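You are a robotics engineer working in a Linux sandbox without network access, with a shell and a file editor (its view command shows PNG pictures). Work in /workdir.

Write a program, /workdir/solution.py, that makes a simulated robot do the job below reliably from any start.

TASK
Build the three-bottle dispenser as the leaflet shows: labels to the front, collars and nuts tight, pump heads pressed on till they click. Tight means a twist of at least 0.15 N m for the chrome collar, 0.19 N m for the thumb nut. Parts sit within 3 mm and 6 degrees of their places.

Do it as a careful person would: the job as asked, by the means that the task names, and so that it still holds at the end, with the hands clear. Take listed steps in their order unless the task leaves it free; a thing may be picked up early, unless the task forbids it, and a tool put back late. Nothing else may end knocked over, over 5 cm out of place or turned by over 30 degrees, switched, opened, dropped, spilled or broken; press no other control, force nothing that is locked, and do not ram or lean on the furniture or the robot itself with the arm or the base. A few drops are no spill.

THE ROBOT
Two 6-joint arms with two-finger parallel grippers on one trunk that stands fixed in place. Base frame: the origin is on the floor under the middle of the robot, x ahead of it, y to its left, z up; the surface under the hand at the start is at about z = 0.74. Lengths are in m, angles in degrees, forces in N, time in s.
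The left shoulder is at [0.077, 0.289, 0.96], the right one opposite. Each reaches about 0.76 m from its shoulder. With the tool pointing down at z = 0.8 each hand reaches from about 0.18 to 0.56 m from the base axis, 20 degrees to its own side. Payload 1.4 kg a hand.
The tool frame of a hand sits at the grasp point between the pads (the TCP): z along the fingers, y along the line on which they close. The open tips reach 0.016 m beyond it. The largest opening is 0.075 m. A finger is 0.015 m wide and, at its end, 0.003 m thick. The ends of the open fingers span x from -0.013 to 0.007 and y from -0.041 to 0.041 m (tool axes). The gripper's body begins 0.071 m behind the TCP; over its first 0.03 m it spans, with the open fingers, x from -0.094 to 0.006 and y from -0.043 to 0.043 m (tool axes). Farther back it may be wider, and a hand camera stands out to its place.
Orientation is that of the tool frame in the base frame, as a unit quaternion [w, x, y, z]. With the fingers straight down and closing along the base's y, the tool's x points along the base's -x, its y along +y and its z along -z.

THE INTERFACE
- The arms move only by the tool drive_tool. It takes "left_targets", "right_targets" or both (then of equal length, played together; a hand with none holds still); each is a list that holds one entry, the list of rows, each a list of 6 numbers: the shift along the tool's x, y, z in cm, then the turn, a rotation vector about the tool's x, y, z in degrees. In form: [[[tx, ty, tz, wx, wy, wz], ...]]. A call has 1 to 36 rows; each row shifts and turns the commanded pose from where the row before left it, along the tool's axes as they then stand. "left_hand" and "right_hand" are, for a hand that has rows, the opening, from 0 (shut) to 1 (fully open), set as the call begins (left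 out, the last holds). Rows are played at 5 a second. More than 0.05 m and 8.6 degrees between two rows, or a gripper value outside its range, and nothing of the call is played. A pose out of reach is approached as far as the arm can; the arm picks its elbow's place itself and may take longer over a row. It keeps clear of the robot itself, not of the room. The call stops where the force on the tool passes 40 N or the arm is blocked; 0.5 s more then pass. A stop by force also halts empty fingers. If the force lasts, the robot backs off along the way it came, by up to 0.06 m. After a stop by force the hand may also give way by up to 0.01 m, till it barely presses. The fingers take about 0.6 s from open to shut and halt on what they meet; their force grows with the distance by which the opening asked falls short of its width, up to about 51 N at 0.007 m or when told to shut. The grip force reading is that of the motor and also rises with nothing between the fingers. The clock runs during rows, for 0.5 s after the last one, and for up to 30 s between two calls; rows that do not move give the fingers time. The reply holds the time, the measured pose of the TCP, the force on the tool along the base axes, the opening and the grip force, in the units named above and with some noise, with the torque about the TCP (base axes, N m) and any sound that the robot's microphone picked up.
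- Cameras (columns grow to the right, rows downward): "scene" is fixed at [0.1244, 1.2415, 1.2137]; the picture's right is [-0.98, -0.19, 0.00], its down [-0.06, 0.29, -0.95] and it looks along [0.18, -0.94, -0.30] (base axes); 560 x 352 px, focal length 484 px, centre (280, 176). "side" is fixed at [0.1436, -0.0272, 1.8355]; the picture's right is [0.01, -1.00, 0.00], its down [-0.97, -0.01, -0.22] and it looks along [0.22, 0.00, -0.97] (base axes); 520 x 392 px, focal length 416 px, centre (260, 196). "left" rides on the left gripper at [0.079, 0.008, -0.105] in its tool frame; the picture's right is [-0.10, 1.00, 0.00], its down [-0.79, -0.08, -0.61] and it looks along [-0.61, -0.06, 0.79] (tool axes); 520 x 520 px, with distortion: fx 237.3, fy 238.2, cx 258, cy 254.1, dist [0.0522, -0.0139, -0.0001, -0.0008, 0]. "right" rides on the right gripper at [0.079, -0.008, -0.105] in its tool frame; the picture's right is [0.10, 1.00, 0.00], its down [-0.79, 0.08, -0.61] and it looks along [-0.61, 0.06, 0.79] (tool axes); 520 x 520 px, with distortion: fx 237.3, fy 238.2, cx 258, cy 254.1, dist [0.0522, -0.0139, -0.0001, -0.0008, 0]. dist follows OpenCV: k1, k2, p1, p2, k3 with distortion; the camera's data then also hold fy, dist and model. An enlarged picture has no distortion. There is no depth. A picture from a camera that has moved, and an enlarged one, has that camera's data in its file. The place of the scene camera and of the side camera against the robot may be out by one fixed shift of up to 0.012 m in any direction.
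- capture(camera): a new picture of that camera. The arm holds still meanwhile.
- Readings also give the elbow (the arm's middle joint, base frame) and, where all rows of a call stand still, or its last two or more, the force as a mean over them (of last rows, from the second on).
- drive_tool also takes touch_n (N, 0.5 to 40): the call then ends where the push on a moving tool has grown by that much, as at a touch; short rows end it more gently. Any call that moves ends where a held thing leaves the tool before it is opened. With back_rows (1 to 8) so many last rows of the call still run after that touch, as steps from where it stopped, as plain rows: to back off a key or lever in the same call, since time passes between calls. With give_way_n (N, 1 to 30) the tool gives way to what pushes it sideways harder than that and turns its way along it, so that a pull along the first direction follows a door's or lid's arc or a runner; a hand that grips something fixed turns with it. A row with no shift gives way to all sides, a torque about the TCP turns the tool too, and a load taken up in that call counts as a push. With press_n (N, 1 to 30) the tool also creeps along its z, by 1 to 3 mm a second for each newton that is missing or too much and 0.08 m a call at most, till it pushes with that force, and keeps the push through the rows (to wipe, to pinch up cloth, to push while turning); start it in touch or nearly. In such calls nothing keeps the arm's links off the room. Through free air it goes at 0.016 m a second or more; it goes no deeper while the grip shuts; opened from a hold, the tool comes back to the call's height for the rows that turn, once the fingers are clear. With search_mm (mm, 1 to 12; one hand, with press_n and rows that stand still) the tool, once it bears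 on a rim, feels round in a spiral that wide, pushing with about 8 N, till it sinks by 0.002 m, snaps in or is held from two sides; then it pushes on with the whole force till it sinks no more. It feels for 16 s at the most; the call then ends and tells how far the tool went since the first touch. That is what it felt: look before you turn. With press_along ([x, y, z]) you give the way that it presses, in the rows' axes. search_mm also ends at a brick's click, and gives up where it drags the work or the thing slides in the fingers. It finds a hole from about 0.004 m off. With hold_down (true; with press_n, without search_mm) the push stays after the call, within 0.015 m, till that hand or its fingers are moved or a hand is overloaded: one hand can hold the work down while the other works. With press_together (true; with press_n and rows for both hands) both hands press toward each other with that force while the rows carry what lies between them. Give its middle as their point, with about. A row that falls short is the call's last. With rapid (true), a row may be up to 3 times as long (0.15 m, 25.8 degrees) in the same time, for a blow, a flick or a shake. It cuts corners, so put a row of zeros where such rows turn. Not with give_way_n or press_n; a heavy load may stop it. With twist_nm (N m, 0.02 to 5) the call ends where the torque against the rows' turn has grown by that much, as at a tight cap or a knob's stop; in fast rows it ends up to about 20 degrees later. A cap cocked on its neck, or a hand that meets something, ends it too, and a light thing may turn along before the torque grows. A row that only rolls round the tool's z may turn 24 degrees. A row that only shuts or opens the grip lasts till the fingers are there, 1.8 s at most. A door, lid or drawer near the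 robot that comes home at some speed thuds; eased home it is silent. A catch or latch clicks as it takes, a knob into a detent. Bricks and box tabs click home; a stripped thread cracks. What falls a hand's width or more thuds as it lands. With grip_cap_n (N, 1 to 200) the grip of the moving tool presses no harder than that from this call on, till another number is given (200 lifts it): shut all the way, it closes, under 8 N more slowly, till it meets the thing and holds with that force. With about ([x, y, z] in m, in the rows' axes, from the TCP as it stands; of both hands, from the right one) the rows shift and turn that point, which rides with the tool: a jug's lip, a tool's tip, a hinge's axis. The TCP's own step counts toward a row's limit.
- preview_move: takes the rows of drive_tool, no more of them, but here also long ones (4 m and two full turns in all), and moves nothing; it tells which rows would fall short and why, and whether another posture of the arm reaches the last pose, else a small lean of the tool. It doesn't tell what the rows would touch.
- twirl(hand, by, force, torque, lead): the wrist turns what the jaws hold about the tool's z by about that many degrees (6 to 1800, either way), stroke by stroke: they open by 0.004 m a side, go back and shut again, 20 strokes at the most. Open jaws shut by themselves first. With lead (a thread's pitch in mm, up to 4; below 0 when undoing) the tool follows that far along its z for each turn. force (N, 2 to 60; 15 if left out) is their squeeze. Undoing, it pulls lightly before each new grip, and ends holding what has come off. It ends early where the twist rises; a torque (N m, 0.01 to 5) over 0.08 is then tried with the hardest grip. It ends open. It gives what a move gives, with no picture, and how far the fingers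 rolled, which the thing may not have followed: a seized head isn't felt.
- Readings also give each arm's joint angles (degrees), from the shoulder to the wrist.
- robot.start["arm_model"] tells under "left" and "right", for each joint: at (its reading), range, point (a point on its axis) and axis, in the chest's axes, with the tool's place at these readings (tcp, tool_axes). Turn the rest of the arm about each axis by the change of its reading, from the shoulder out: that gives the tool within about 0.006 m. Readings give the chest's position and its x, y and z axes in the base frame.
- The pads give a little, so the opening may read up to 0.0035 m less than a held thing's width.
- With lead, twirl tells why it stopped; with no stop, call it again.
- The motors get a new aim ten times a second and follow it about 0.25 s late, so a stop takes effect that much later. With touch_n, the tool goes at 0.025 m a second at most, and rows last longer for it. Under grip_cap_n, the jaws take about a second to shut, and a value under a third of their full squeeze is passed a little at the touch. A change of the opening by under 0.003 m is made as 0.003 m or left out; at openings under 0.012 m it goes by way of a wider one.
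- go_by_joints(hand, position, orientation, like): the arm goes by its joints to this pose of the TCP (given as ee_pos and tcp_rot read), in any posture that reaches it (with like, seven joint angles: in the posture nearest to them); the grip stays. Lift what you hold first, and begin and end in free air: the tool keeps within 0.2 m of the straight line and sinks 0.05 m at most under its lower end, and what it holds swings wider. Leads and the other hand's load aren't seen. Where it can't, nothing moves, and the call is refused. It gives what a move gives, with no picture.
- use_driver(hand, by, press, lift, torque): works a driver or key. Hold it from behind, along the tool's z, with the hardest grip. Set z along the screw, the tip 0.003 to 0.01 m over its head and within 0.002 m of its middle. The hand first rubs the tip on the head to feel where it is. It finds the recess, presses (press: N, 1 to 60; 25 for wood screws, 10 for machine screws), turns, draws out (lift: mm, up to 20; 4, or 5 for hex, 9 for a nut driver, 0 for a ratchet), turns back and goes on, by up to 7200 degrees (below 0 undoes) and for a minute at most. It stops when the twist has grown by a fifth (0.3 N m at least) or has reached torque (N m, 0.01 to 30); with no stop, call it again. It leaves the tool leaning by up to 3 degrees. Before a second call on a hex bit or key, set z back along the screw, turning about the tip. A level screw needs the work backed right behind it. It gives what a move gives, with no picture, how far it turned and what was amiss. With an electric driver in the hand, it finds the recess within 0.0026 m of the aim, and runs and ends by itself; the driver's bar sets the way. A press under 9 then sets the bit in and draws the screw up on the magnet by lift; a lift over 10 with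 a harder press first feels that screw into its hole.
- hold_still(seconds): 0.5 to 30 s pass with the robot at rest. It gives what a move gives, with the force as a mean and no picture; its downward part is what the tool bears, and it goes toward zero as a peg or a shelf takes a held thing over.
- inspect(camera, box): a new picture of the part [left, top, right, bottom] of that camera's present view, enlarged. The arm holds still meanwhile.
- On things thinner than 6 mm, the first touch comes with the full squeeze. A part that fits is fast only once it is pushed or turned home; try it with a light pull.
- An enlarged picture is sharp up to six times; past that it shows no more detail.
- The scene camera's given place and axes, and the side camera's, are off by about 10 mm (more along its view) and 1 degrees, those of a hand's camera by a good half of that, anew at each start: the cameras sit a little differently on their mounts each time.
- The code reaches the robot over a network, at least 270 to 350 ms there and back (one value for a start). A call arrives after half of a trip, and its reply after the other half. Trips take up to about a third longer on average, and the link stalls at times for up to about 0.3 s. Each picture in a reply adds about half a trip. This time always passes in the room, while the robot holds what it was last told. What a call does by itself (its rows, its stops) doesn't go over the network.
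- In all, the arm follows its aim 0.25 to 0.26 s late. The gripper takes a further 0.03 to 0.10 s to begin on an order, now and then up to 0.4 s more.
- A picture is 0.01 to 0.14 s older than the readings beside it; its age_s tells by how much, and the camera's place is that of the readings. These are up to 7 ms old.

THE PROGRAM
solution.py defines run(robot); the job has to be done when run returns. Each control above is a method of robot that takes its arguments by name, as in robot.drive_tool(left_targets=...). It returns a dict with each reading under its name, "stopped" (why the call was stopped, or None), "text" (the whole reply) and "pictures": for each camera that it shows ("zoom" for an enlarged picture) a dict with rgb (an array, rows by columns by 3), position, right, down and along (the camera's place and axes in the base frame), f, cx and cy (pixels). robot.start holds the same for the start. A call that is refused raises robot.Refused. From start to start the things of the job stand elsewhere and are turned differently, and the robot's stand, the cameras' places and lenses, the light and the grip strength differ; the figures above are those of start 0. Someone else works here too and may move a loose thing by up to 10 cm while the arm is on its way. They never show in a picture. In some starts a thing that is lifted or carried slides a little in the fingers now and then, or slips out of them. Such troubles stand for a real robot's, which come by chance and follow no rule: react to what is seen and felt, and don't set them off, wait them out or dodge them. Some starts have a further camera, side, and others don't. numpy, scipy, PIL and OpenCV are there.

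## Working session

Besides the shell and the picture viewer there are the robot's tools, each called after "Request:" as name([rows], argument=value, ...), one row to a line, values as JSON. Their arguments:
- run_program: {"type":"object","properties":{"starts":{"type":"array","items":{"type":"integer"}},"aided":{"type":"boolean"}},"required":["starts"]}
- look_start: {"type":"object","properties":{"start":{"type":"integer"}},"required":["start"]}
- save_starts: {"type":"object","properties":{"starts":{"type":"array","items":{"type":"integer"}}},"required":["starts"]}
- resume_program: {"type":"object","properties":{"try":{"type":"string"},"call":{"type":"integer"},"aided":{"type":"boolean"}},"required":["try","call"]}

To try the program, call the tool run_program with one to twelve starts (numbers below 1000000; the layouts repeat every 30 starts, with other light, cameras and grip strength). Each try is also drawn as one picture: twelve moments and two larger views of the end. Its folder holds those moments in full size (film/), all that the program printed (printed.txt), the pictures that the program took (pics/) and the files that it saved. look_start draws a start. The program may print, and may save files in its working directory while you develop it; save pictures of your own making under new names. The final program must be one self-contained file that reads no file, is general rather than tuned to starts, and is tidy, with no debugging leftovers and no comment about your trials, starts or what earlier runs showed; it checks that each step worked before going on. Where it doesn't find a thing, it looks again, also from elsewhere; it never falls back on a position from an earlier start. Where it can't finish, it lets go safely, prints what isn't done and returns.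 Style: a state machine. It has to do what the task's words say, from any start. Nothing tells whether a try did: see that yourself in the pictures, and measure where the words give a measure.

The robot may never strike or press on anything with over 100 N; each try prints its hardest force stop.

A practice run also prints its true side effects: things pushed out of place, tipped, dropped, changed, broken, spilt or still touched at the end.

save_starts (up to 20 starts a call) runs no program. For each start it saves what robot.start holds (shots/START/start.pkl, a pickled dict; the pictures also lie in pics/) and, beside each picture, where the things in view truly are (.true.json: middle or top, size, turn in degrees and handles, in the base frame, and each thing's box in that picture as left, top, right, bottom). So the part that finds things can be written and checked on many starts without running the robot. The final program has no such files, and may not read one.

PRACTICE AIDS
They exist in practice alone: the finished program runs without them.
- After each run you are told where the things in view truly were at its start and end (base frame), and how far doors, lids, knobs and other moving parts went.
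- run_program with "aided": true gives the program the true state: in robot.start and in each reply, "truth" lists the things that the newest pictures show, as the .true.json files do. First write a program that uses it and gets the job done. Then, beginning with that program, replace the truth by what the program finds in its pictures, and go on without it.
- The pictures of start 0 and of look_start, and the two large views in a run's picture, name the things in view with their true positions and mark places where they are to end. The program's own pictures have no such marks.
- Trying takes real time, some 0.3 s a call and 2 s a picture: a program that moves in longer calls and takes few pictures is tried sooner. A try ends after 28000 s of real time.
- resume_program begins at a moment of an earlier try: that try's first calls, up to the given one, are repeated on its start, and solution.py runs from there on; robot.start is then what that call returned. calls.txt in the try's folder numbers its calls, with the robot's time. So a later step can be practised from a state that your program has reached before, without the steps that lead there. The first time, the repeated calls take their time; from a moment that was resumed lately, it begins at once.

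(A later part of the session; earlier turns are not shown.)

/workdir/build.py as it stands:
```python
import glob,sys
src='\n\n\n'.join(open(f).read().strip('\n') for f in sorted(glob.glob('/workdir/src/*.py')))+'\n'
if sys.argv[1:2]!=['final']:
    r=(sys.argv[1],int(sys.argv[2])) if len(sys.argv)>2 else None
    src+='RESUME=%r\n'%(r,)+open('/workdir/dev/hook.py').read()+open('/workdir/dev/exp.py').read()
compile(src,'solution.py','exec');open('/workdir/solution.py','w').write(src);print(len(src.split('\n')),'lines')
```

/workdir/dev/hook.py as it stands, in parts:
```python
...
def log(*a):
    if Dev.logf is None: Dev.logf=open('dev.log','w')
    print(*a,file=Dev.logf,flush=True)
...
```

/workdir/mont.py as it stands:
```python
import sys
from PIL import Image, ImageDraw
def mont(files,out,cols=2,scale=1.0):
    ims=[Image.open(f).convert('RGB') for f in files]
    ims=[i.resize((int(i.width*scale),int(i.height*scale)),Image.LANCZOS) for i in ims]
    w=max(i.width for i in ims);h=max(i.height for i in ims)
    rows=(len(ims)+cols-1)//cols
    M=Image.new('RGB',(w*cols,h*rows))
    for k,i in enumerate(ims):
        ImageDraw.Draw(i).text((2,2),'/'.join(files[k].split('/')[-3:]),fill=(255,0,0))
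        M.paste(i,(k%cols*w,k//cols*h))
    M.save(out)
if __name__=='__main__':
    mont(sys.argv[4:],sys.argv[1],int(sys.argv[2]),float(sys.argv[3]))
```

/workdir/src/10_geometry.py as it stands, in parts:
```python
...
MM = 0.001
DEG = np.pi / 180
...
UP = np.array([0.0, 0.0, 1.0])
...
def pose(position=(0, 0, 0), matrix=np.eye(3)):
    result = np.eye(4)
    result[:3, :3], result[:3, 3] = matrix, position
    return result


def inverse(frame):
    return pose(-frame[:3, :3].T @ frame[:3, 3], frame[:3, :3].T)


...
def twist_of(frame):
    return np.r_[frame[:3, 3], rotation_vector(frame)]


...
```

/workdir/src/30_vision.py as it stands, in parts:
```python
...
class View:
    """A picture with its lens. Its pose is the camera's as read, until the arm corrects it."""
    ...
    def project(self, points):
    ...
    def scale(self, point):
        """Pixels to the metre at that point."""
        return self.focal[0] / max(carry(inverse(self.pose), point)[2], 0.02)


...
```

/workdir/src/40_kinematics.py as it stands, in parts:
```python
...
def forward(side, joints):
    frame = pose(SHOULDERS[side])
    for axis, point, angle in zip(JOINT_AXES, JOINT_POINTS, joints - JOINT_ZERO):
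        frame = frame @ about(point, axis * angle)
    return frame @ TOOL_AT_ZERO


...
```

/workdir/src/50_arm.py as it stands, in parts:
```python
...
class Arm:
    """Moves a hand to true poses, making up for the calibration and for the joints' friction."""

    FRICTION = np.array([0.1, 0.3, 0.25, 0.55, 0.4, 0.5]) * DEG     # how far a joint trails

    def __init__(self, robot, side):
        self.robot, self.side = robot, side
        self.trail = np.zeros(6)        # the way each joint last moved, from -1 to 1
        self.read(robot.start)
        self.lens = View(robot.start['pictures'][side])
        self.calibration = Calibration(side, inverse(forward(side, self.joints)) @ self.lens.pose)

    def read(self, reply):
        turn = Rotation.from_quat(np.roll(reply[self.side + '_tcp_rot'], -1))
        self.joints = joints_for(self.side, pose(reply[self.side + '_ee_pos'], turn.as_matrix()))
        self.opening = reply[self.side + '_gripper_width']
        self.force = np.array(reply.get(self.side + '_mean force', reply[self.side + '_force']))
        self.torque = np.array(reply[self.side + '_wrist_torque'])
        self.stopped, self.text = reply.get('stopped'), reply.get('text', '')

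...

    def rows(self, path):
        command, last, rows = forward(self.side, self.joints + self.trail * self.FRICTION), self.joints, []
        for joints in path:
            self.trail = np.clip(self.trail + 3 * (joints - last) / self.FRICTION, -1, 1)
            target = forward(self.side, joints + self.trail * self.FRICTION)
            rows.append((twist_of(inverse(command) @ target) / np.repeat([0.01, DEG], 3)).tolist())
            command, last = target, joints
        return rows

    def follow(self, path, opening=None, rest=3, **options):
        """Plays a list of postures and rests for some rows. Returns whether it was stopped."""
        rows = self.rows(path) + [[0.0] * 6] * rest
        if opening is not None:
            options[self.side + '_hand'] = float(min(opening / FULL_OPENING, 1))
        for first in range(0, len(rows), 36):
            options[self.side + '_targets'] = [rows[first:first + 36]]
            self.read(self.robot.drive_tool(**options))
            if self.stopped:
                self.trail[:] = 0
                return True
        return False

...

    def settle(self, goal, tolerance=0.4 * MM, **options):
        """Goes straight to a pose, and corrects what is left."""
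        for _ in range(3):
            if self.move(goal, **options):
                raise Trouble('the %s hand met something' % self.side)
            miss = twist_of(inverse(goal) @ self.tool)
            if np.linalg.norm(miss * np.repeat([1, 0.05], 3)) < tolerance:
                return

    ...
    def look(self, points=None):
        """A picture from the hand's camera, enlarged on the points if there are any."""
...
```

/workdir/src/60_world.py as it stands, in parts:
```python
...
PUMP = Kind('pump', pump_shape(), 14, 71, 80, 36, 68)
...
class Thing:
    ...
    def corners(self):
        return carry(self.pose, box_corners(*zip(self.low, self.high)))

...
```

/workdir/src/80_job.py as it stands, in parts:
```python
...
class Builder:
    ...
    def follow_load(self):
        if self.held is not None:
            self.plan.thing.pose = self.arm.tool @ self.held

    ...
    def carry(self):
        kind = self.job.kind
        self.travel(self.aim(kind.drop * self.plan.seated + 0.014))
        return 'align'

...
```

```bash
cd /workdir && cat src/80_job.py dev/hook.py dev/truth.py dev/exp.py
```

```text
# ------------------------------------------------------------------------- state machine

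class Job:
    """One part that is to go to one place along the stand."""

    def __init__(self, kind, along, colour=None):
        self.kind, self.along, self.colour = kind, along * MM, colour
        self.thing, self.done, self.attempts = None, False, 0


def lookouts(arm, target, things, count):
    """Poses from which to see the target, with the arm's postures as unlike as can be."""
    random, options = np.random.default_rng(0), []
    heading = np.arctan2(*(target - SHOULDERS[arm.side])[1::-1])
    for _ in range(300):
        azimuth, pitch, roll, ahead, aside = random.uniform(
            (-80, 0, -15, 0, -15), (80, 40, 15, 18, 15)) * DEG
        tool = viewpoint(target, hand_axes(heading + azimuth, pitch, roll), ahead, aside,
                         random.uniform(0.26, 0.34))
        joints = arm.posture(tool)
        if strain(joints) < 0.7 and crowding(carry(tool, hand_points(FULL_OPENING)), things, 10 * MM) < 0.2:
            options.append((tool, joints))
    postures = np.array([joints for _, joints in options])
    apart, chosen = -np.linalg.norm(postures - postures.mean(0), axis=1), []
    for _ in range(count):
        chosen.append(options[apart.argmax()])
        apart = np.min([np.linalg.norm(postures - joints, axis=1) for _, joints in chosen], 0)
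    return [chosen[0][0]] + [tool for tool, _ in sorted(chosen[1:], key=lambda pair: pair[1][5])]


class Builder:
    def __init__(self, robot):
        self.arms = [Arm(robot, side) for side in SHOULDERS]
        self.arm = self.stand = self.job = self.plan = self.held = None
        self.parts, self.jobs = [], []
        self.furniture = [Thing(DECK, np.eye(4)), Thing(UNSEEN, np.eye(4))]
        self.state = 'find_stand'

    def advance(self):
        self.state = getattr(self, self.state)()

    # Helpers

    def things(self, *left_out):
        return [thing for thing in self.furniture + self.parts if thing not in left_out]

    def bodies(self, *left_out):
        return [(thing.pose, thing.shape.solids) for thing in self.things(*left_out)
                if thing.shape not in (UNSEEN, EASEL, RACK)]

    def use(self, arm):
        """Makes this the working arm, and takes the other out of its way."""
        for other in self.arms:
            outward = np.sign(SHOULDERS[other.side][1])
            rest = pose((0.3, 0.46 * outward, 0.99), hand_axes(0.5 * outward, 0))
            if other is not arm and distance(other.tool, rest) > 0.02:
                self.arm = other
                self.travel(rest, FULL_OPENING)
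        self.arm = arm

    def travel(self, goal, opening=None):
        points, load = hand_points(max(self.arm.opening, opening or 0)), None
        if self.held is not None:
            load = self.plan.thing
            points = np.vstack([points, carry(self.held, load.kind.points)])
        if self.arm.follow(route(self.arm, goal, points, self.things(load)), opening):
            raise Trouble('the %s hand was stopped on its way' % self.arm.side)

    def sight_stand(self):
        """Sets the working arm's calibration right by a look at the stand."""
        arm, view = self.arm, self.arm.look()
        self.follow_load()
        slopes = arm.calibration.predict(arm.joints, self.stand.pose[:3, 3])
        spread = np.linalg.cholesky(slopes @ arm.calibration.covariance @ slopes.T)
        fit = Fit(arm.correct(view), self.stand.shape, self.stand.pose, spread, self.bodies(self.stand))
        if fit.quality > 0.6 and fit.count > 60:
            arm.calibration.learn(slopes, fit)
            self.follow_load()
            return True
        return False

    def follow_load(self):
        if self.held is not None:
            self.plan.thing.pose = self.arm.tool @ self.held

    def measure(self, view, thing, shift, rise=1.0, turn=0.0, tilt=0.0):
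        """Fits a thing anew; it may be off by so many millimetres and degrees."""
        spread = np.array([shift * MM, shift * MM, rise * MM, tilt * DEG, tilt * DEG, turn * DEG])
        fit = Fit(view, thing.shape, thing.pose, spread, self.bodies(thing))
        if fit.quality > 0.6:
            thing.pose = fit.pose
        return fit.quality > 0.6

    def measure_load(self, view):
        """Finds how the part sits in the fingers."""
        thing, tool = self.plan.thing, self.arm.tool
        self.follow_load()
        spread = np.kron(np.eye(2), tool[:3, :3]) * np.r_[
            np.array([1.5, 0.5, 1.5]) * MM, np.array([0.7, 2, 1.5]) * DEG]
        fit = Fit(view, thing.shape, thing.pose, spread, self.bodies(thing), carry(tool, PAD))
        if fit.quality > 0.6:
            self.held, thing.pose = inverse(tool) @ fit.pose, fit.pose
        return fit.quality > 0.6

    def base(self):
        """The part that the present job's part goes onto, if there is one."""
        kind = {PUMP: BOTTLE, COLLAR: PUMP, HEAD: PUMP}.get(self.job.kind)
        return next((job.thing for job in self.jobs
                     if job.kind is kind and job.along == self.job.along), None)

    def seat(self):
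        kind, base = self.job.kind, self.base()
        seat = self.stand.pose @ pose((0, self.job.along, kind.seat))
        if base:
            seat[:3, 3] = carry(base.pose, UP * (kind.seat - base.kind.seat))
        return seat

    # States

    def calibrate(self):
        for arm in self.arms:
            self.use(arm)
            tips = 0
            for tool in lookouts(arm, carry(self.stand.pose, UP * 0.03), self.things(), 7):
                self.travel(tool, FULL_OPENING)
                self.sight_stand()
                if tips < 2:
                    view = arm.look(carry(arm.tool, FINGERTIP + [(0, -0.05, 0), (0, 0.05, 0)]))
                    tips += arm.calibration.learn_fingertips(view, arm.opening)
        return 'survey'

    def choose(self):
        self.job = next((job for job in self.jobs if not job.done), None)
        if self.job is None:
            return None
        used = [job.thing for job in self.jobs if job.done]
        choice = [thing for thing in self.parts if thing.kind is self.job.kind
                  and thing.colour == self.job.colour and thing not in used]
        self.plan = plan_transfer(self.arms, choice, self.seat(), self.stand, self.things())
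        return 'approach'

    def approach(self):
        thing = self.plan.thing
        self.use(self.plan.arm)
        self.travel(lifted(self.plan.grasp(), HOVER + 0.015), thing.kind.width + SPARE)
        view = self.arm.look(thing.corners())
        if not self.measure(view, thing, 3, 1.5, 4 * thing.kind.keyed):
            raise Trouble('the %s is not where it was' % thing.kind.name)
        return 'grip'

    def grip(self):
        thing, arm = self.plan.thing, self.arm
        arm.move(lifted(self.plan.grasp(), HOVER), rest=0)
        arm.settle(self.plan.grasp(), 1 * MM)
        self.measure(arm.look(thing.corners()), thing, 1.5, 1, 2 * thing.kind.keyed)
        arm.settle(self.plan.grasp())
        arm.grip(0)
        self.held = inverse(arm.tool) @ thing.pose
        self.held = pose((0, -carry(self.held, UP * thing.kind.floor)[1], 0)) @ self.held
        self.measure_load(arm.look(thing.corners()))
        arm.move(lifted(arm.tool, thing.kind.draw), stride=0.008)
        self.follow_load()
        self.measure_load(arm.look(thing.corners()))
        return 'carry'

    def aim(self, height):
        """The tool's pose that holds the part at this height over its goal."""
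        if self.plan.seated:
            self.plan.goal[:3, 3] = self.seat()[:3, 3]
        return lifted(self.plan.goal, height) @ inverse(self.held)

    def carry(self):
        kind = self.job.kind
        self.travel(self.aim(kind.drop * self.plan.seated + 0.014))
        return 'align'

    def align(self):
        arm, thing, base = self.arm, self.plan.thing, self.base()
        self.sight_stand()
        for height in (0.004, 0.002):
            view = arm.look(np.vstack([thing.corners(), self.plan.goal[:3, 3] + UP * thing.kind.drop]))
            self.measure_load(view)
            if base and self.plan.seated:
                self.measure(view, base, 1, 0.7, base.kind.keyed)
            arm.settle(self.aim(thing.kind.drop * self.plan.seated + height), 0.3 * MM)
        return 'insert'

    def insert(self):
        self.arm.move(self.aim(-0.004), stride=0.003, touch_n=6)
        self.follow_load()
        self.measure_load(self.arm.look(self.plan.thing.corners()))
        return 'release'

    def release(self):
        arm, thing = self.arm, self.plan.thing
        arm.grip(thing.kind.width + 0.01)
        self.held = None
        arm.move(lifted(arm.tool, 0.04), stride=0.01)
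        return 'verify'

    def verify(self):
        thing = self.plan.thing
        self.sight_stand()
        self.measure(self.arm.look(thing.corners()), thing, 1.5, 2, 2 * thing.kind.keyed, 0.5)
        if self.plan.seated:
            self.job.thing, self.job.done = thing, True
        return 'choose'


def run(robot):
    builder = Builder(robot)
    while builder.state:
        builder.advance()

# ============================== DEV HOOK ==============================
import pickle,io,os,sys,time,traceback,json
np.set_printoptions(precision=1,suppress=True,linewidth=200)
exec(open('/workdir/dev/truth.py').read())
U6=np.r_[[MM]*3,[DEG]*3]
class Dev: n=0;pic=0;t=0;truth=[];builder=None;last=None;logf=None;tag=''
def log(*a):
    if Dev.logf is None: Dev.logf=open('dev.log','w')
    print(*a,file=Dev.logf,flush=True)
class Spy:
    def __init__(s,robot): s.r=robot;s.start=robot.start;s.Refused=robot.Refused;s.note(robot.start)
    def note(s,r):
        Dev.t=r.get('time',Dev.t)
        if 'truth' in r: Dev.truth=r['truth']
    def __getattr__(s,name):
        def call(**kw):
            r=getattr(s.r,name)(**kw);Dev.n+=1;s.note(r)
            if 'left_ee_pos' in r:
                Dev.last=r
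                h=kw.get('hand') or ('left' if 'left_targets' in kw else 'right')
                rows=np.array(kw.get(h+'_targets',[[[0]*6]])[0])
                extra={k:(round(v,3) if isinstance(v,float) else v) for k,v in kw.items() if 'targets' not in k}
                known=[k.split('_',1)[-1] for k in r]+list(r)
                odd=[l for l in r['text'].split('\n') if l.split(':')[0] not in r and l.strip()]
                new={k:v for k,v in r.items() if k not in('stopped','time','text','pictures','truth','chest position','chest axes') and not k.startswith(('left','right'))}
                log(' #%d %.0fs %s %s n%d'%(Dev.n,Dev.t,name[:5],h[0],len(rows)),rows[:,:3].sum(0)*10,extra or '','F',np.array(r.get(h+'_mean force',r[h+'_force'])),'T',r[h+'_wrist_torque'],'w%.1f f%.0f'%(r[h+'_gripper_width']*1e3,r[h+'_finger_force']),r['stopped'] or '',new or '',' / '.join(o for o in odd if o.strip()!=str(r['stopped']))[:300])
            return r
        return call
def shape_name(sh):
    for k in KINDS.values():
        if k.shape is sh: return k.name
    return next((k for k,v in globals().items() if v is sh),'stand')
def overlay(v,fits=(),sc=1):
    im=cv2.resize(v.rgb,None,fx=sc,fy=sc,interpolation=cv2.INTER_CUBIC)
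    for f in fits:
        if f.quality>0:
            for u,m in zip(v.project(carry(f.pose,f.local)),f.matched):
                if abs(u).max()<5000: cv2.circle(im,tuple(np.round(((u+.5)*sc-.5)*16).astype(int)),14,(0,255,255) if m else (255,0,0),-1,cv2.LINE_AA,4)
    return im
_view=View.__init__
def _v(s,p): _view(s,p);s.n=Dev.n;s.fits=[]
View.__init__=_v
_look=Arm.look
def _l(s,*a,**k):
    v=_look(s,*a,**k);os.makedirs('v',exist_ok=True);cv2.imwrite('v/%04d.png'%v.n,v.rgb[...,::-1]);dumpview(v);return v
Arm.look=_l
def dumpview(v):
    pickle.dump(dict(pose=v.pose,focal=v.focal,centre=v.centre,dist=v.dist,tool=v.hand[0][0] if v.hand else None,opening=np.linalg.norm(v.hand[1][0][:3,3]-v.hand[2][0][:3,3]) if v.hand else 0,truth=Dev.truth,state=Dev.tag,
        fits=[dict(shape=shape_name(f.shape),guess=f.guess,spread=f.spread,pivot=f.pivot,pose=f.pose,quality=f.quality,others=[(T,next((shape_name(t.shape) for t in Dev.builder.things() if t.shape.solids is s),None)) for T,s in f.others]) for f in v.fits]),open('v/%04d.pkl'%v.n,'wb'))
def versus_truth(name,T):
    c=[(np.linalg.norm(true_pose(t)[:3,3]-T[:3,3]),i) for i,t in enumerate(Dev.truth) if (kind_of(t['name']) or Dev).__dict__.get('name')==name]
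    if not c or min(c)[0]>.03: return ''
    t=Dev.truth[min(c)[1]];P=true_pose(t)
    return 'vs truth %s yaw %.0f (tilt %s)'%((T[:3,3]-P[:3,3])/MM,wrap(yaw_of(T)-yaw_of(P))/DEG if name in('bottle','head','plate') else 0,t['tilt'])
_fit=Fit.__init__
def _f(s,view,*a,**k):
    _fit(s,view,*a,**k);view.fits.append(s);name=shape_name(s.shape);st=Dev.builder.stand
    log('  v%d %s q%.2f n%d sh%.2f d'%(view.n,name,s.quality,s.count,s.share),getattr(s,'twist',np.zeros(6))/U6,'at',carry(inverse(st.pose),s.pose[:3,3])/MM if st else '','tilt%.1f yaw%.1f'%(tilt_of(s.pose)/DEG,yaw_of(s.pose)/DEG),versus_truth(name,s.pose))
    os.makedirs('v',exist_ok=True);cv2.imwrite('v/%04d.jpg'%view.n,overlay(view,view.fits)[...,::-1]);dumpview(view)
Fit.__init__=_f
_tips=Calibration.learn_fingertips
def _t(s,v,o):
    ok=_tips(s,v,o);log('  tips',ok,carry(inverse(step(s.values[s.MOUNT]))@inverse(s.mount),FINGERTIP)/MM);return ok
Calibration.learn_fingertips=_t
class P(pickle.Pickler):
    def persistent_id(s,o):
        if isinstance(o,Spy): return 'robot'
        if isinstance(o,Shape): return 'shape:'+shape_name(o)
        if isinstance(o,View): return 'view:'+('left' if o is Dev.builder.arms[0].lens else 'right' if o is Dev.builder.arms[1].lens else '')
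        if isinstance(o,Kind): return 'g:'+o.name.upper()
        if isinstance(o,type) and globals().get(o.__name__) is o and o.__module__==Builder.__module__: return 'g:'+o.__name__
def restore(f,robot,n):
    st=pickle.load(open(os.path.dirname(f)+'/start.pkl','rb'))
    class Un(pickle.Unpickler):
        def persistent_load(s,i):
            if i=='robot':return robot
            k,v=i.split(':')
            if k=='view':return View(st[v]) if v else None
            if k=='shape':return stand_shape() if v=='stand' else globals()[v] if v.isupper() else globals()[v.upper()].shape
            return globals()[v]
    return Un(open(f,'rb')).load(),st
def truth_stand(s):
    t=[t for t in Dev.truth if 'stand' in t['name']][0];s.stand=Thing(stand_shape(),true_pose(t));s.furniture+=[s.stand,Thing(EASEL,s.stand.pose)];Dev.first=Dev.truth;return 'calibrate'
def truth_survey(s):
    s.parts=[part(kind_of(t['name']),true_pose(t),colour_of(t['name'])) for t in Dev.first if kind_of(t['name'])]
    s.furniture=[t for t in s.furniture if t.shape is not UNSEEN]+[Thing(RACK,p.pose) for p in s.parts if p.kind is PUMP]
    s.jobs=[Job(BOTTLE,y,c) for y,c in zip(POCKETS,('green','orange','blue'))]+[Job(k,y) for k,ys in((PUMP,POCKETS),(COLLAR,POCKETS),(PLATE,(0,)),(NUT,POSTS),(HEAD,POCKETS)) for y in ys]
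    return 'choose'
if not hasattr(Builder,'find_stand'): Builder.find_stand,Builder.survey=truth_stand,truth_survey
def run(robot):
    robot=Spy(robot);os.makedirs('s',exist_ok=True)
    if RESUME:
        b,st=restore('/workdir/runs/%s/s/%04d.pkl'%RESUME,robot,RESUME[1]);Dev.n=RESUME[1]
    else: b=Builder(robot);st={h:robot.start['pictures'][h] for h in SHOULDERS}
    pickle.dump(st,open('s/start.pkl','wb'));Dev.builder=b;t0=time.time()
    try:
        while b.state:
            with open('s/%04d.pkl'%Dev.n,'wb') as f:P(f).dump(b)
            j=b.job;Dev.tag=str(b.state)
            log('== %s @%d %.0fs real%.0f'%(b.state,Dev.n,Dev.t,time.time()-t0),*((j.kind.name,round(j.along*1e3)) if j else ()),*(('%s pitch/roll %s az%.0f'%(b.plan.arm.side,np.array(leans(j.kind)[b.plan.row])/DEG,AZIMUTHS[b.plan.column]/DEG),'seat' if b.plan.seated else 'STOPOVER','cost%.1f'%b.plan.cost) if b.state=='approach' else ()))
            if experiment(b): break
            b.advance()
    except Exception: log(traceback.format_exc());print(traceback.format_exc()[-600:])
    print('calls',Dev.n,'time',Dev.t,'real %.0f'%(time.time()-t0))
KINDS={'bottle':BOTTLE,'white pump':PUMP,'collar':COLLAR,'plate':PLATE,'nut':NUT,'head':HEAD}
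def kind_of(n): return next((k for w,k in KINDS.items() if n.endswith(w)),None)
def colour_of(n): return 'green' if 'shampoo' in n else 'orange' if 'body' in n else 'blue' if 'soap' in n else None
def true_pose(t):
    T=upright((*t['centre'][:2],t['foot_top_z'][0]),(t['yaw']+90)*DEG)@pose((.0095*('head' in t['name']),0,0))
    if 'plate' in t['name'] and abs(yaw_of(T))>2: T=T@upright((0,0,0),np.pi)
    return T
def layout(n):
    import glob,json
    out=[]
    for f in sorted(glob.glob(f'/workdir/shots/{n%30}/pics/*.true.json')):
        for t in json.load(open(f))['things']:
            if not any(o['name']==t['name'] and o['centre']==t['centre'] for o in out): out.append(t)
    return out
def experiment(b):
    if b.state!='choose': return False
    a=b.arms[0];h=a.side;b.use(a)
    G=pose(carry(b.stand.pose,(0.01,.03,.062)),hand_axes(-.2,.35));b.travel(G,FULL_OPENING)
    b.sight_stand();a.follow([a.posture(G)]);cmd=forward(h,a.joints+a.trail*a.FRICTION);C0=cmd.copy();out=[]
    def go(tag,path,rest=3):
        nonlocal cmd
        rows=[]
        for T in path: rows.append((twist_of(inverse(cmd)@T)/np.repeat([.01,DEG],3)).tolist());cmd=T
        a.read(a.robot.drive_tool(**{h+'_targets':[rows+[[0]*6]*rest]}))
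        v=a.look(carry(b.stand.pose,box_corners((-.038,.038),(-.03,.09),(.024,))))
        f=Fit(v,b.stand.shape,b.stand.pose,np.r_[[3*MM]*3,[.5*DEG]*3],pivot=G[:3,3])
        out.append((tag,cmd,a.joints,a.calibration.tool(joints_for(h,cmd)),a.tool,b.stand.pose@inverse(f.pose)@a.tool,a.force))
    for k in range(6): go('same',[lifted(C0,.008)]*2+[C0])
    for ax in(0,1):
        for x in list(np.arange(1,11))+list(np.arange(9,-9,-1))+list(np.arange(-7,1)): go('xy'[ax],[pose(np.eye(3)[ax]*x*.0006)@C0])
    pickle.dump(out,open('true.pkl','wb'))
    return True
```

```bash
cd /workdir && ls runs runs/006_start0 runs/009_start1 pics | head -80; cat start0/pics/000_side.true.json 2>/dev/null | head -c 3000; ls shots/0/pics; tail -30 runs/006_start0/dev.log
```

```text
pics:

runs:
002_start0
003_start0
004_start0
005_start0
006_start0
007_start1
008_start1
009_start1
010_start1

runs/006_start0:
calls.txt
dev.log
film
film.png
pics
printed.txt
s
solution.py
v

runs/009_start1:
calls.txt
dev.log
film
film.png
pics
printed.txt
s
solution.py
v
000_left.json
000_left.png
000_left.true.json
000_right.json
000_right.png
000_right.true.json
000_scene.json
000_scene.png
000_scene.true.json
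000_side.json
000_side.png
000_side.true.json
 #128 222s drive l n4 [-0.1  2.2 -0.7]  F [ 0.2 -0.2 -1.3] T [0.02, -0.04, 0.0] w22.9 f51   
 #129 224s drive l n4 [-0.7 -2.2 -0.3]  F [ 0.   0.3 -1.8] T [0.0, 0.0, 0.01] w22.9 f51   
== insert @129 224s real211 bottle -62
 #130 227s drive l n11 [-0.5  4.6 24.8] {'touch_n': 6} F [0.5 0.3 3.2] T [-0.07, 0.11, 0.0] w22.9 f51   
  v131 bottle q0.93 n100 sh0.58 d [-0.   0.   0.1  0.1  0.  -0.1] at [  1.3 -61.1   4.6] tilt0.2 yaw0.1 vs truth [ 1.3  1.9 -1.4] yaw 0 (tilt 0)
== release @131 227s real217 bottle -62
 #132 230s drive l n3 [0. 0. 0.] {'grip_cap_n': 200, 'left_hand': 0.451} F [-0.2 -0.1  0.4] T [-0.02, 0.02, 0.02] w34.0 f0   
 #133 232s drive l n8 [ -3.5  -1.2 -46.6]  F [ 0.9 -0.8 -0.5] T [0.01, -0.05, 0.01] w34.0 f0   
== verify @133 232s real221 bottle -62
  v134 stand q0.18 n28 sh0.51 d [0.  0.2 0.1 0.  0.  0. ] at [0.  0.2 0.1] tilt0.0 yaw0.0 
  v135 bottle q0.90 n140 sh0.83 d [ 0.4 -0.2  3.2  0.1  0.1  0.1] at [  1.6 -61.3   7.8] tilt0.3 yaw0.2 vs truth [1.6 1.7 1.8] yaw 0 (tilt 0)
== choose @135 232s real222 bottle -62
== approach @135 232s real224 pump 62 right pitch/roll [30.  0.] az60 seat cost3.7
 #136 241s drive l n22 [ 301.6  395.6 -111.6] {'left_hand': 1.0} F [1.2 1.1 0.4] T [-0.02, 0.0, -0.04] w75.1 f0   
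 #137 246s drive r n20 [-202.5   88.5  175. ] {'right_hand': 0.373} F [-1.9  0.4  0. ] T [0.0, 0.05, -0.02] w28.5 f0   
  v138 pump q0.96 n109 sh1.00 d [2.7 2.1 1.6 0.  0.  0. ] at [ 132.7 -345.9    7.6] tilt0.0 yaw0.0 vs truth [2.7 2.1 1.6] yaw 0 (tilt 0)
== grip @138 246s real234 pump 62
 #139 248s drive r n1 [ 3.7  9.3 13.4]  F [-0.8  0.3  0.3] T [-0.03, -0.01, 0.02] w28.5 f0   
 #140 250s drive r n5 [10.3 -3.1 21.5]  F [-0.1 -0.1  0.7] T [-0.01, 0.0, 0.02] w28.5 f0   
 #141 251s drive r n4 [ 3.7  1.3 -2.3]  F [ 1.5 -0.3  0.2] T [0.03, 0.0, 0.02] w28.5 f0   
 #142 253s drive r n4 [-2.5 -1.3 -1.1]  F [-0.6  0.1  0.2] T [-0.02, 0.05, -0.06] w28.5 f0   
  v143 pump q0.93 n106 sh1.00 d [-0.1 -1.3  0.1  0.   0.   0. ] at [ 132.6 -347.2    7.7] tilt0.0 yaw0.0 vs truth [2.6 0.8 1.7] yaw 0 (tilt 0)
 #144 255s drive r n4 [1.3 0.8 2. ]  F [ 1.2 -0.3  0.1] T [0.02, -0.02, 0.01] w28.5 f0   
 #145 257s drive r n4 [-2.2 -0.7 -3.7]  F [-0.1  0.  -1.2] T [-0.04, 0.01, 0.02] w28.5 f0   
 #146 258s drive r n4 [-0.3  0.4  0.2]  F [-1.4  0.3 -0.3] T [0.01, -0.01, 0.01] w28.5 f0   
 #147 261s drive r n7 [0. 0. 0.] {'grip_cap_n': 200, 'right_hand': 0.0} F [ 1.1 -0.9  2.8] T [-0.07, -0.04, 0.0] w12.6 f51   
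  v148 pump q0.96 n77 sh0.70 d [ 0.  -0.   0.4  0.4 -0.4  0.1] at [ 133.7 -346.7    8.1] tilt0.6 yaw0.2 vs truth [2.7 1.3 2.1] yaw 0 (tilt 0)
 #149 265s drive r n13 [-40.8   2.7 -73.1]  F [ 0.5  0.  -1. ] T [-0.02, -0.01, 0.01] w12.6 f51   
  v150 pump q0.90 n73 sh0.71 d [ 0.   0.1 -0.  -0.   0.1 -0.1] at [ 132.7 -346.9   88. ] tilt0.7 yaw-0.1 vs truth [2.7 1.1 3. ] yaw 0 (tilt 0)
== carry @150 265s real250 pump 62
```

View /workdir/start0/pics/000_side.png

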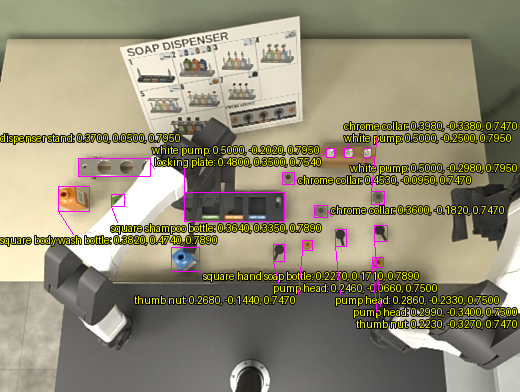

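```bash
cd /workdir && python3 - <<'E'
import re
p='src/50_arm.py';s=open(p).read()
s=s.replace('''    """Moves a hand to true poses, making up for the calibration and for the joints' friction."""

    FRICTION = np.array([0.1, 0.3, 0.25, 0.55, 0.4, 0.5]) * DEG     # how far a joint trails
''','''    """Moves a hand to true poses, making up for the calibration."""
''')
s=s.replace('''        self.trail = np.zeros(6)        # the way each joint last moved, from -1 to 1
''','')
a=s.index('    def rows(');b=s.index('    def follow(')
s=s[:a]+'''    def rows(self, path):
        tools = [forward(self.side, joints) for joints in [self.joints, *path]]
        return [(twist_of(inverse(last) @ tool) / np.repeat([0.01, DEG], 3)).tolist()
                for last, tool in zip(tools, tools[1:])]

'''+s[b:]
s=s.replace("                self.trail[:] = 0\n","").replace("tolerance=0.4 * MM","tolerance=0.7 * MM")
open(p,'w').write(s)
p='src/80_job.py';s=open(p).read()
s=s.replace("height), 0.3 * MM)","height))")
open(p,'w').write(s)
E
cat > dev/exp.py <<'E'
def outside(b,point,half,cam='scene'):
    """zoom of a fixed camera round a point"""
    if not hasattr(Dev,cam): setattr(Dev,cam,View(b.arm.robot.capture(camera=cam)['pictures'][cam]))
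    v=getattr(Dev,cam);c=v.project(np.array(point));h=max(half*v.scale(np.array(point)),12)
    bx=[int(x) for x in (c[0]-h*v.size[0]/v.size[1],c[1]-h,c[0]+h*v.size[0]/v.size[1],c[1]+h)]
    z=View(b.arm.robot.inspect(camera=cam,box=bx)['pictures']['zoom']);os.makedirs('v',exist_ok=True);cv2.imwrite('v/%04d_o.png'%z.n,z.rgb[...,::-1]);return z
def down(a): return (a.tool[:3,:3].T@-UP).tolist()
def height(b): b.follow_load();return carry(inverse(b.stand.pose),b.plan.thing.pose[:3,3])/MM
def experiment(b):
    a=b.arm
    if b.state=='carry' and b.job.kind is PUMP and b.job.along>0:
        a.look(b.plan.thing.corners()[[0,7]].tolist()+[b.plan.thing.pose[:3,3]]);outside(b,carry(b.plan.thing.pose,UP*.05),.07)
    if b.state=='align' and b.job.kind is PUMP and b.job.along>0:
        outside(b,carry(b.plan.thing.pose,UP*.04),.07)
        a.look(np.vstack([b.plan.thing.corners(),b.plan.thing.pose[:3,3]]))
    if b.state=='release': log('   height',height(b),a.text.split('\n')[0][:300]);outside(b,a.tool[:3,3],.04)
    if b.state=='choose' and b.jobs[5].done: return True
E
python3 build.py 006_start0 150
```

```text
1276 lines
```

Request:
resume_program(try="006_start0", call=150, aided=true)

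```text
start 0: the program ran to its end; ended at 388 s after 75 calls; force stops 0; side effects: none; picture: runs/011_start0/film.png
truly, at the start (base frame, m): square shampoo bottle middle [0.364, 0.335, 0.789], turned -71.0 degrees; white pump middle [0.5, -0.202, 0.795], turned -90.0 degrees; square body wash bottle middle [0.382, 0.474, 0.789], turned 12.0 degrees; white pump middle [0.5, -0.25, 0.795], turned -90.0 degrees; square hand soap bottle middle [0.227, 0.171, 0.789], turned -53.0 degrees; white pump middle [0.5, -0.298, 0.795], turned -90.0 degrees; locking plate middle [0.48, 0.35, 0.754], turned -90.0 degrees; chrome collar middle [0.453, -0.095, 0.747], turned 56.0 degrees; pump head middle [0.246, -0.066, 0.75], turned -116.0 degrees; chrome collar middle [0.36, -0.182, 0.747], turned -69.0 degrees; pump head middle [0.286, -0.233, 0.75], turned -78.0 degrees; chrome collar middle [0.398, -0.338, 0.747], turned -56.0 degrees; pump head middle [0.299, -0.34, 0.75], turned -63.0 degrees; thumb nut middle [0.268, -0.144, 0.747], turned -102.0 degrees; thumb nut middle [0.223, -0.327, 0.747], turned -134.0 degrees; dispenser stand middle [0.37, 0.05, 0.795], turned -90.0 degrees
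truly, at the end (base frame, m): square shampoo bottle middle [0.369, 0.113, 0.795], turned -90.0 degrees; white pump middle [0.369, 0.051, 0.825], turned -106.0 degrees; square body wash bottle middle [0.369, 0.05, 0.795], turned -90.0 degrees; white pump middle [0.37, -0.013, 0.825], turned -136.0 degrees; square hand soap bottle middle [0.37, -0.013, 0.795], turned -90.0 degrees; white pump middle [0.388, 0.144, 0.81], turned 91.0 degrees; locking plate middle [0.48, 0.35, 0.754], turned -90.0 degrees; chrome collar middle [0.453, -0.095, 0.747], turned 56.0 degrees; pump head middle [0.246, -0.066, 0.75], turned -116.0 degrees; chrome collar middle [0.36, -0.182, 0.747], turned -69.0 degrees; pump head middle [0.286, -0.233, 0.75], turned -78.0 degrees; chrome collar middle [0.398, -0.338, 0.747], turned -56.0 degrees; pump head middle [0.299, -0.34, 0.75], turned -63.0 degrees; thumb nut middle [0.268, -0.144, 0.747], turned -102.0 degrees; thumb nut middle [0.223, -0.327, 0.747], turned -134.0 degrees; dispenser stand middle [0.37, 0.05, 0.795], turned -90.0 degrees
calls 225 time 386.6 real 147
```

```bash
cd /workdir && cut -c1-230 runs/011_start0/dev.log | head -70; ls runs/011_start0/v | grep _o; cd runs/011_start0/v; python3 /workdir/mont.py /tmp/m.png 3 1 0151.png 0153_o.png $(ls *_o.png | sed -n 2p) $(ls *.png | sed -n 4p) $(ls *_o.png | sed -n 3,4p)
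```

```text
== carry @150 265s real0 pump 62
 #154 272s drive r n21 [-262.6  321.5  102.3]  F [-0.1  0.2  0.3] T [-0.01, 0.0, 0.02] w12.6 f50   
== align @154 272s real11 pump 62
  v157 stand q0.70 n96 sh0.31 d [ 0.8  0.5  0.1  0.1 -0.1 -0. ] at [0.8 0.5 0.1] tilt0.1 yaw-0.0 
  v158 pump q0.68 n56 sh0.72 d [-0.1  0.1 -0.4 -0.6  0.4 -0. ] at [ -4.5  62.8 123.3] tilt0.8 yaw1.0 vs truth [2.5 6.8 1.3] yaw 0 (tilt 17)
  v158 bottle q0.68 n59 sh0.35 d [-0.7  0.2 -0.5  0.   0.   0.1] at [-1.  64.1  6. ] tilt0.6 yaw0.5 vs truth [-0.   1.1  0. ] yaw 0 (tilt 0)
 #159 276s drive r n5 [ 6.  -2.2 14.3]  F [1.7 2.4 0.5] T [0.0, 0.04, 0.02] w12.6 f51   
 #160 278s drive r n4 [-1.3 -0.2 -1.1]  F [1.6 2.2 0.4] T [-0.06, -0.01, 0.02] w12.6 f51   
 #161 280s drive r n4 [-0.2  0.8 -0.8]  F [1.5 2.2 0.2] T [-0.04, -0.01, 0.0] w12.6 f51   
  v162 pump q0.71 n55 sh0.68 d [ 0.8  1.6  1.3 -1.2  1.  -0.2] at [ -1.1  64.1 110. ] tilt1.4 yaw-0.4 vs truth [1.9 7.1 3. ] yaw 0 (tilt 16)
  v162 bottle q0.60 n50 sh0.33 d [-0.7 -0.  -0.1  0.   0.   0. ] at [-1.8 64.1  5.9] tilt0.6 yaw0.5 vs truth [-0.8  1.1 -0.1] yaw 0 (tilt 0)
 #163 282s drive r n4 [4.5 0.4 2.6]  F [1.7 2.4 0.1] T [-0.01, 0.02, -0.03] w12.6 f51   
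== insert @163 282s real24 pump 62
 #164 285s drive r n28 [37.  -0.7 63.9] {'touch_n': 6} F [-1.4 -0.9  0.6] T [-0.01, -0.03, -0.01] w12.6 f51 stopped in row 13 (right hand): the force on the tool changed by as much as was asked; the commanded pose now lies on the 
  v165 pump q0.64 n49 sh0.67 d [ 1.   1.3 -0.8  0.3 -0.1 -0. ] at [ 6.2 72.3 82.1] tilt2.4 yaw-0.4 vs truth [ 8.2 14.3  1.1] yaw 0 (tilt 21)
== release @165 285s real30 pump 62
   height [ 6.2 72.3 82.1] time: 285.4
 #167 288s drive r n3 [0. 0. 0.] {'grip_cap_n': 200, 'right_hand': 0.32} F [-1.3 -1.8 -0.6] T [0.01, 0.0, -0.03] w23.7 f0   
 #168 291s drive r n8 [-21.1   0.4 -34. ]  F [ 0.1  0.4 -0.2] T [-0.01, -0.01, -0.05] w23.7 f0   
== verify @168 291s real34 pump 62
  v169 stand q0.65 n77 sh0.27 d [-0.6  0.2  0.2  0.   0.1  0. ] at [-0.6  0.2  0.2] tilt0.1 yaw0.0 
  v170 pump q0.32 n36 sh1.00 d [-2.   0.2 -2.  -0.1 -0.2  0. ] at [ 4.2 72.5 80.1] tilt2.5 yaw-0.4 
== choose @170 291s real36 pump 62
== approach @170 291s real38 pump 0 right pitch/roll [23.  0.] az75 seat cost3.5
 #171 298s drive r n17 [ 240.4 -242.5  -22.6] {'right_hand': 0.373} F [-0.2  0.   0.4] T [-0.01, 0.0, -0.02] w27.4 f0   
  v172 pump q1.00 n115 sh1.00 d [1.  2.4 0.9 0.  0.  0. ] at [ 131.  -249.6    6.9] tilt0.0 yaw0.0 vs truth [1.  1.4 0.9] yaw 0 (tilt 0)
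== grip @172 298s real44 pump 0
 #173 300s drive r n2 [ 2.5  1.1 16.8]  F [ 1.  -0.4  1.6] T [-0.03, 0.03, -0.05] w27.4 f0   
 #174 302s drive r n5 [ 8.  -2.9 23.9]  F [-0.3  0.1  0.6] T [-0.02, 0.04, -0.06] w27.4 f0   
  v175 pump q0.92 n104 sh0.98 d [ 0.3  0.8 -0.4  0.   0.   0. ] at [ 131.3 -248.8    6.6] tilt0.0 yaw0.0 vs truth [1.3 2.2 0.6] yaw 0 (tilt 0)
 #176 304s drive r n4 [-0.1  0.4  0.3]  F [-0.3 -0.2  0.3] T [0.0, 0.01, 0.02] w27.4 f0   
 #177 305s drive r n4 [ 1.  -1.2 -0.9]  F [-1.8 -0.3 -0.1] T [-0.01, 0.03, 0.0] w27.4 f0   
 #178 307s drive r n4 [ 0.1 -0.6 -0.3]  F [-1.9  0.1  0. ] T [0.03, 0.01, 0.01] w27.4 f0   
 #179 310s drive r n7 [0. 0. 0.] {'grip_cap_n': 200, 'right_hand': 0.0} F [-2.8 -0.4  0.2] T [0.0, -0.04, 0.02] w12.6 f51   
  v180 pump q0.96 n69 sh0.63 d [-0.5 -1.7  0.2  0.4  0.  -0.1] at [ 132.7 -250.2    6.8] tilt0.4 yaw-0.1 vs truth [1.7 0.8 0.8] yaw 0 (tilt 0)
 #181 314s drive r n13 [-29.9   2.3 -74.1]  F [-0.4  0.  -0.7] T [0.0, 0.0, -0.01] w12.6 f51   
  v182 pump q0.91 n71 sh0.68 d [-0.  -0.3  0.2  0.4 -0.  -0. ] at [ 132.6 -249.9   82.8] tilt0.7 yaw-0.3 vs truth [1.6 1.1 1.8] yaw 0 (tilt 0)
== carry @182 314s real59 pump 0
 #183 318s drive r n15 [-174.1  217.3   28.9]  F [-0.4 -0.1 -0.6] T [-0.02, 0.02, -0.01] w12.6 f52   
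== align @183 318s real65 pump 0
  v184 stand q0.89 n207 sh0.52 d [ 0.   0.2  0.2  0.  -0.1 -0. ] at [0.  0.2 0.2] tilt0.1 yaw-0.0 
  v185 pump q0.84 n66 sh0.69 d [ 0.   0.1 -0.4 -0.3  0.3 -0.1] at [ -2.6  -0.8 120.4] tilt1.3 yaw-15.1 vs truth [-0.6 -0.8  1.4] yaw 0 (tilt 2)
  v185 bottle q0.68 n65 sh0.38 d [ 0.1 -0.7 -0.6  0.   0.   0.1] at [-1.1 -0.4  6.5] tilt0.1 yaw0.3 vs truth [-0.1 -0.4  0.5] yaw 0 (tilt 0)
 #186 321s drive r n4 [ 4.7 -0.4 11.1]  F [2.1 1.9 0.4] T [0.01, 0.01, 0.04] w12.6 f51   
  v187 pump q0.89 n70 sh0.69 d [-0.  -0.1  0.1  0.2 -0.2  0.1] at [ -0.1  -0.5 108.1] tilt0.4 yaw-15.1 vs truth [-1.1  0.5  1.1] yaw 0 (tilt 1)
  v187 bottle q0.68 n64 sh0.38 d [-0.9  0.7 -0.2  0.   0.   0.3] at [-2.   0.3  6.3] tilt0.1 yaw0.6 vs truth [-1.   0.3  0.3] yaw 1 (tilt 0)
 #188 323s drive r n4 [0.6 1.6 1.7]  F [-0.9 -1.4 -0.3] T [0.02, -0.01, 0.01] w12.6 f51   
 #189 325s drive r n4 [4.3 1.2 2.4]  F [0.8 0.3 0.6] T [-0.01, -0.03, 0.04] w12.6 f51   
 #190 326s drive r n4 [-1.   0.3 -0.3]  F [0.9 0.4 0.4] T [-0.03, 0.0, 0.02] w12.6 f51   
== insert @190 326s real76 pump 0
 #191 333s drive r n28 [26.  -0.9 68.9] {'touch_n': 6} F [-0.6 -0.7  5.5] T [0.06, 0.03, 0.03] w12.6 f51   
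  v192 pump q0.90 n71 sh0.69 d [-0.  -0.2  0.1  0.3 -0.2  0. ] at [-1.5  2.  35.2] tilt0.4 yaw-14.8 vs truth [-0.5  1.  -0.8] yaw 0 (tilt 0)
== release @192 333s real87 pump 0
   height [-1.5  2.  35.2] time: 332.9
 #194 336s drive r n3 [0. 0. 0.] {'grip_cap_n': 200, 'right_hand': 0.32} F [ 0.1 -0.2  1.5] T [-0.03, 0.03, -0.03] w23.7 f0   
 #195 338s drive r n8 [-14.5   0.3 -37.3]  F [ 0.4 -0.1 -1.4] T [0.02, -0.01, 0.0] w23.7 f0   
== verify @195 338s real92 pump 0
  v196 stand q0.66 n151 sh0.51 d [-0.9  0.6  0.4  0.1 -0.   0. ] at [-0.9  0.6  0.4] tilt0.1 yaw0.0 
  v197 pump q0.96 n110 sh1.00 d [ 1.1 -0.3  1.3  0.1  0.1  0. ] at [-0.3  1.7 36.6] tilt0.4 yaw-14.8 vs truth [0.7 0.7 0.6] yaw 0 (tilt 0)
== choose @197 338s real94 pump 0
== approach @197 338s real95 pump -62 right pitch/roll [16.  0.] az90 seat cost3.7
 #198 345s drive r n18 [ 234.2 -209.2  -39.7] {'right_hand': 0.373} F [-0.3  0.2  0.8] T [-0.01, 0.02, 0.0] w27.4 f0   
  v199 pump q0.99 n113 sh1.00 d [1.2 2.3 1.5 0.  0.  0. ] at [ 131.2 -297.7    7.5] tilt0.0 yaw0.0 vs truth [2.2 1.3 1.5] yaw 0 (tilt 0)
== grip @199 345s real100 pump -62
 #200 347s drive r n2 [ 1.5 -4.  19.7]  F [-0.2 -0.3  0.9] T [-0.02, 0.03, -0.02] w27.4 f0   
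 #201 349s drive r n5 [ 6.1 -1.3 25.4]  F [-0.1 -0.   0.6] T [-0.02, 0.01, 0.02] w27.4 f0   
  v202 pump q0.95 n109 sh1.00 d [ 0.1  0.4 -0.2  0.   0.   0. ] at [ 131.2 -297.3    7.3] tilt0.0 yaw0.0 vs truth [2.2 1.7 1.3] yaw 0 (tilt 0)
 #203 351s drive r n4 [-0.1  0.6 -0.3]  F [ 0.3 -0.6  0.7] T [0.0, 0.01, -0.01] w27.4 f0   
 #204 353s drive r n4 [ 1.  -0.3 -0.9]  F [-1.9 -0.3  0.1] T [0.0, 0.0, 0.0] w27.4 f0   
 #205 354s drive r n4 [ 0.8 -0.2 -0.8]  F [-0.7 -0.1  0.2] T [0.01, 0.03, 0.02] w27.4 f0   
0153_o.png
0155_o.png
0166_o.png
0193_o.png
0221_o.png
```

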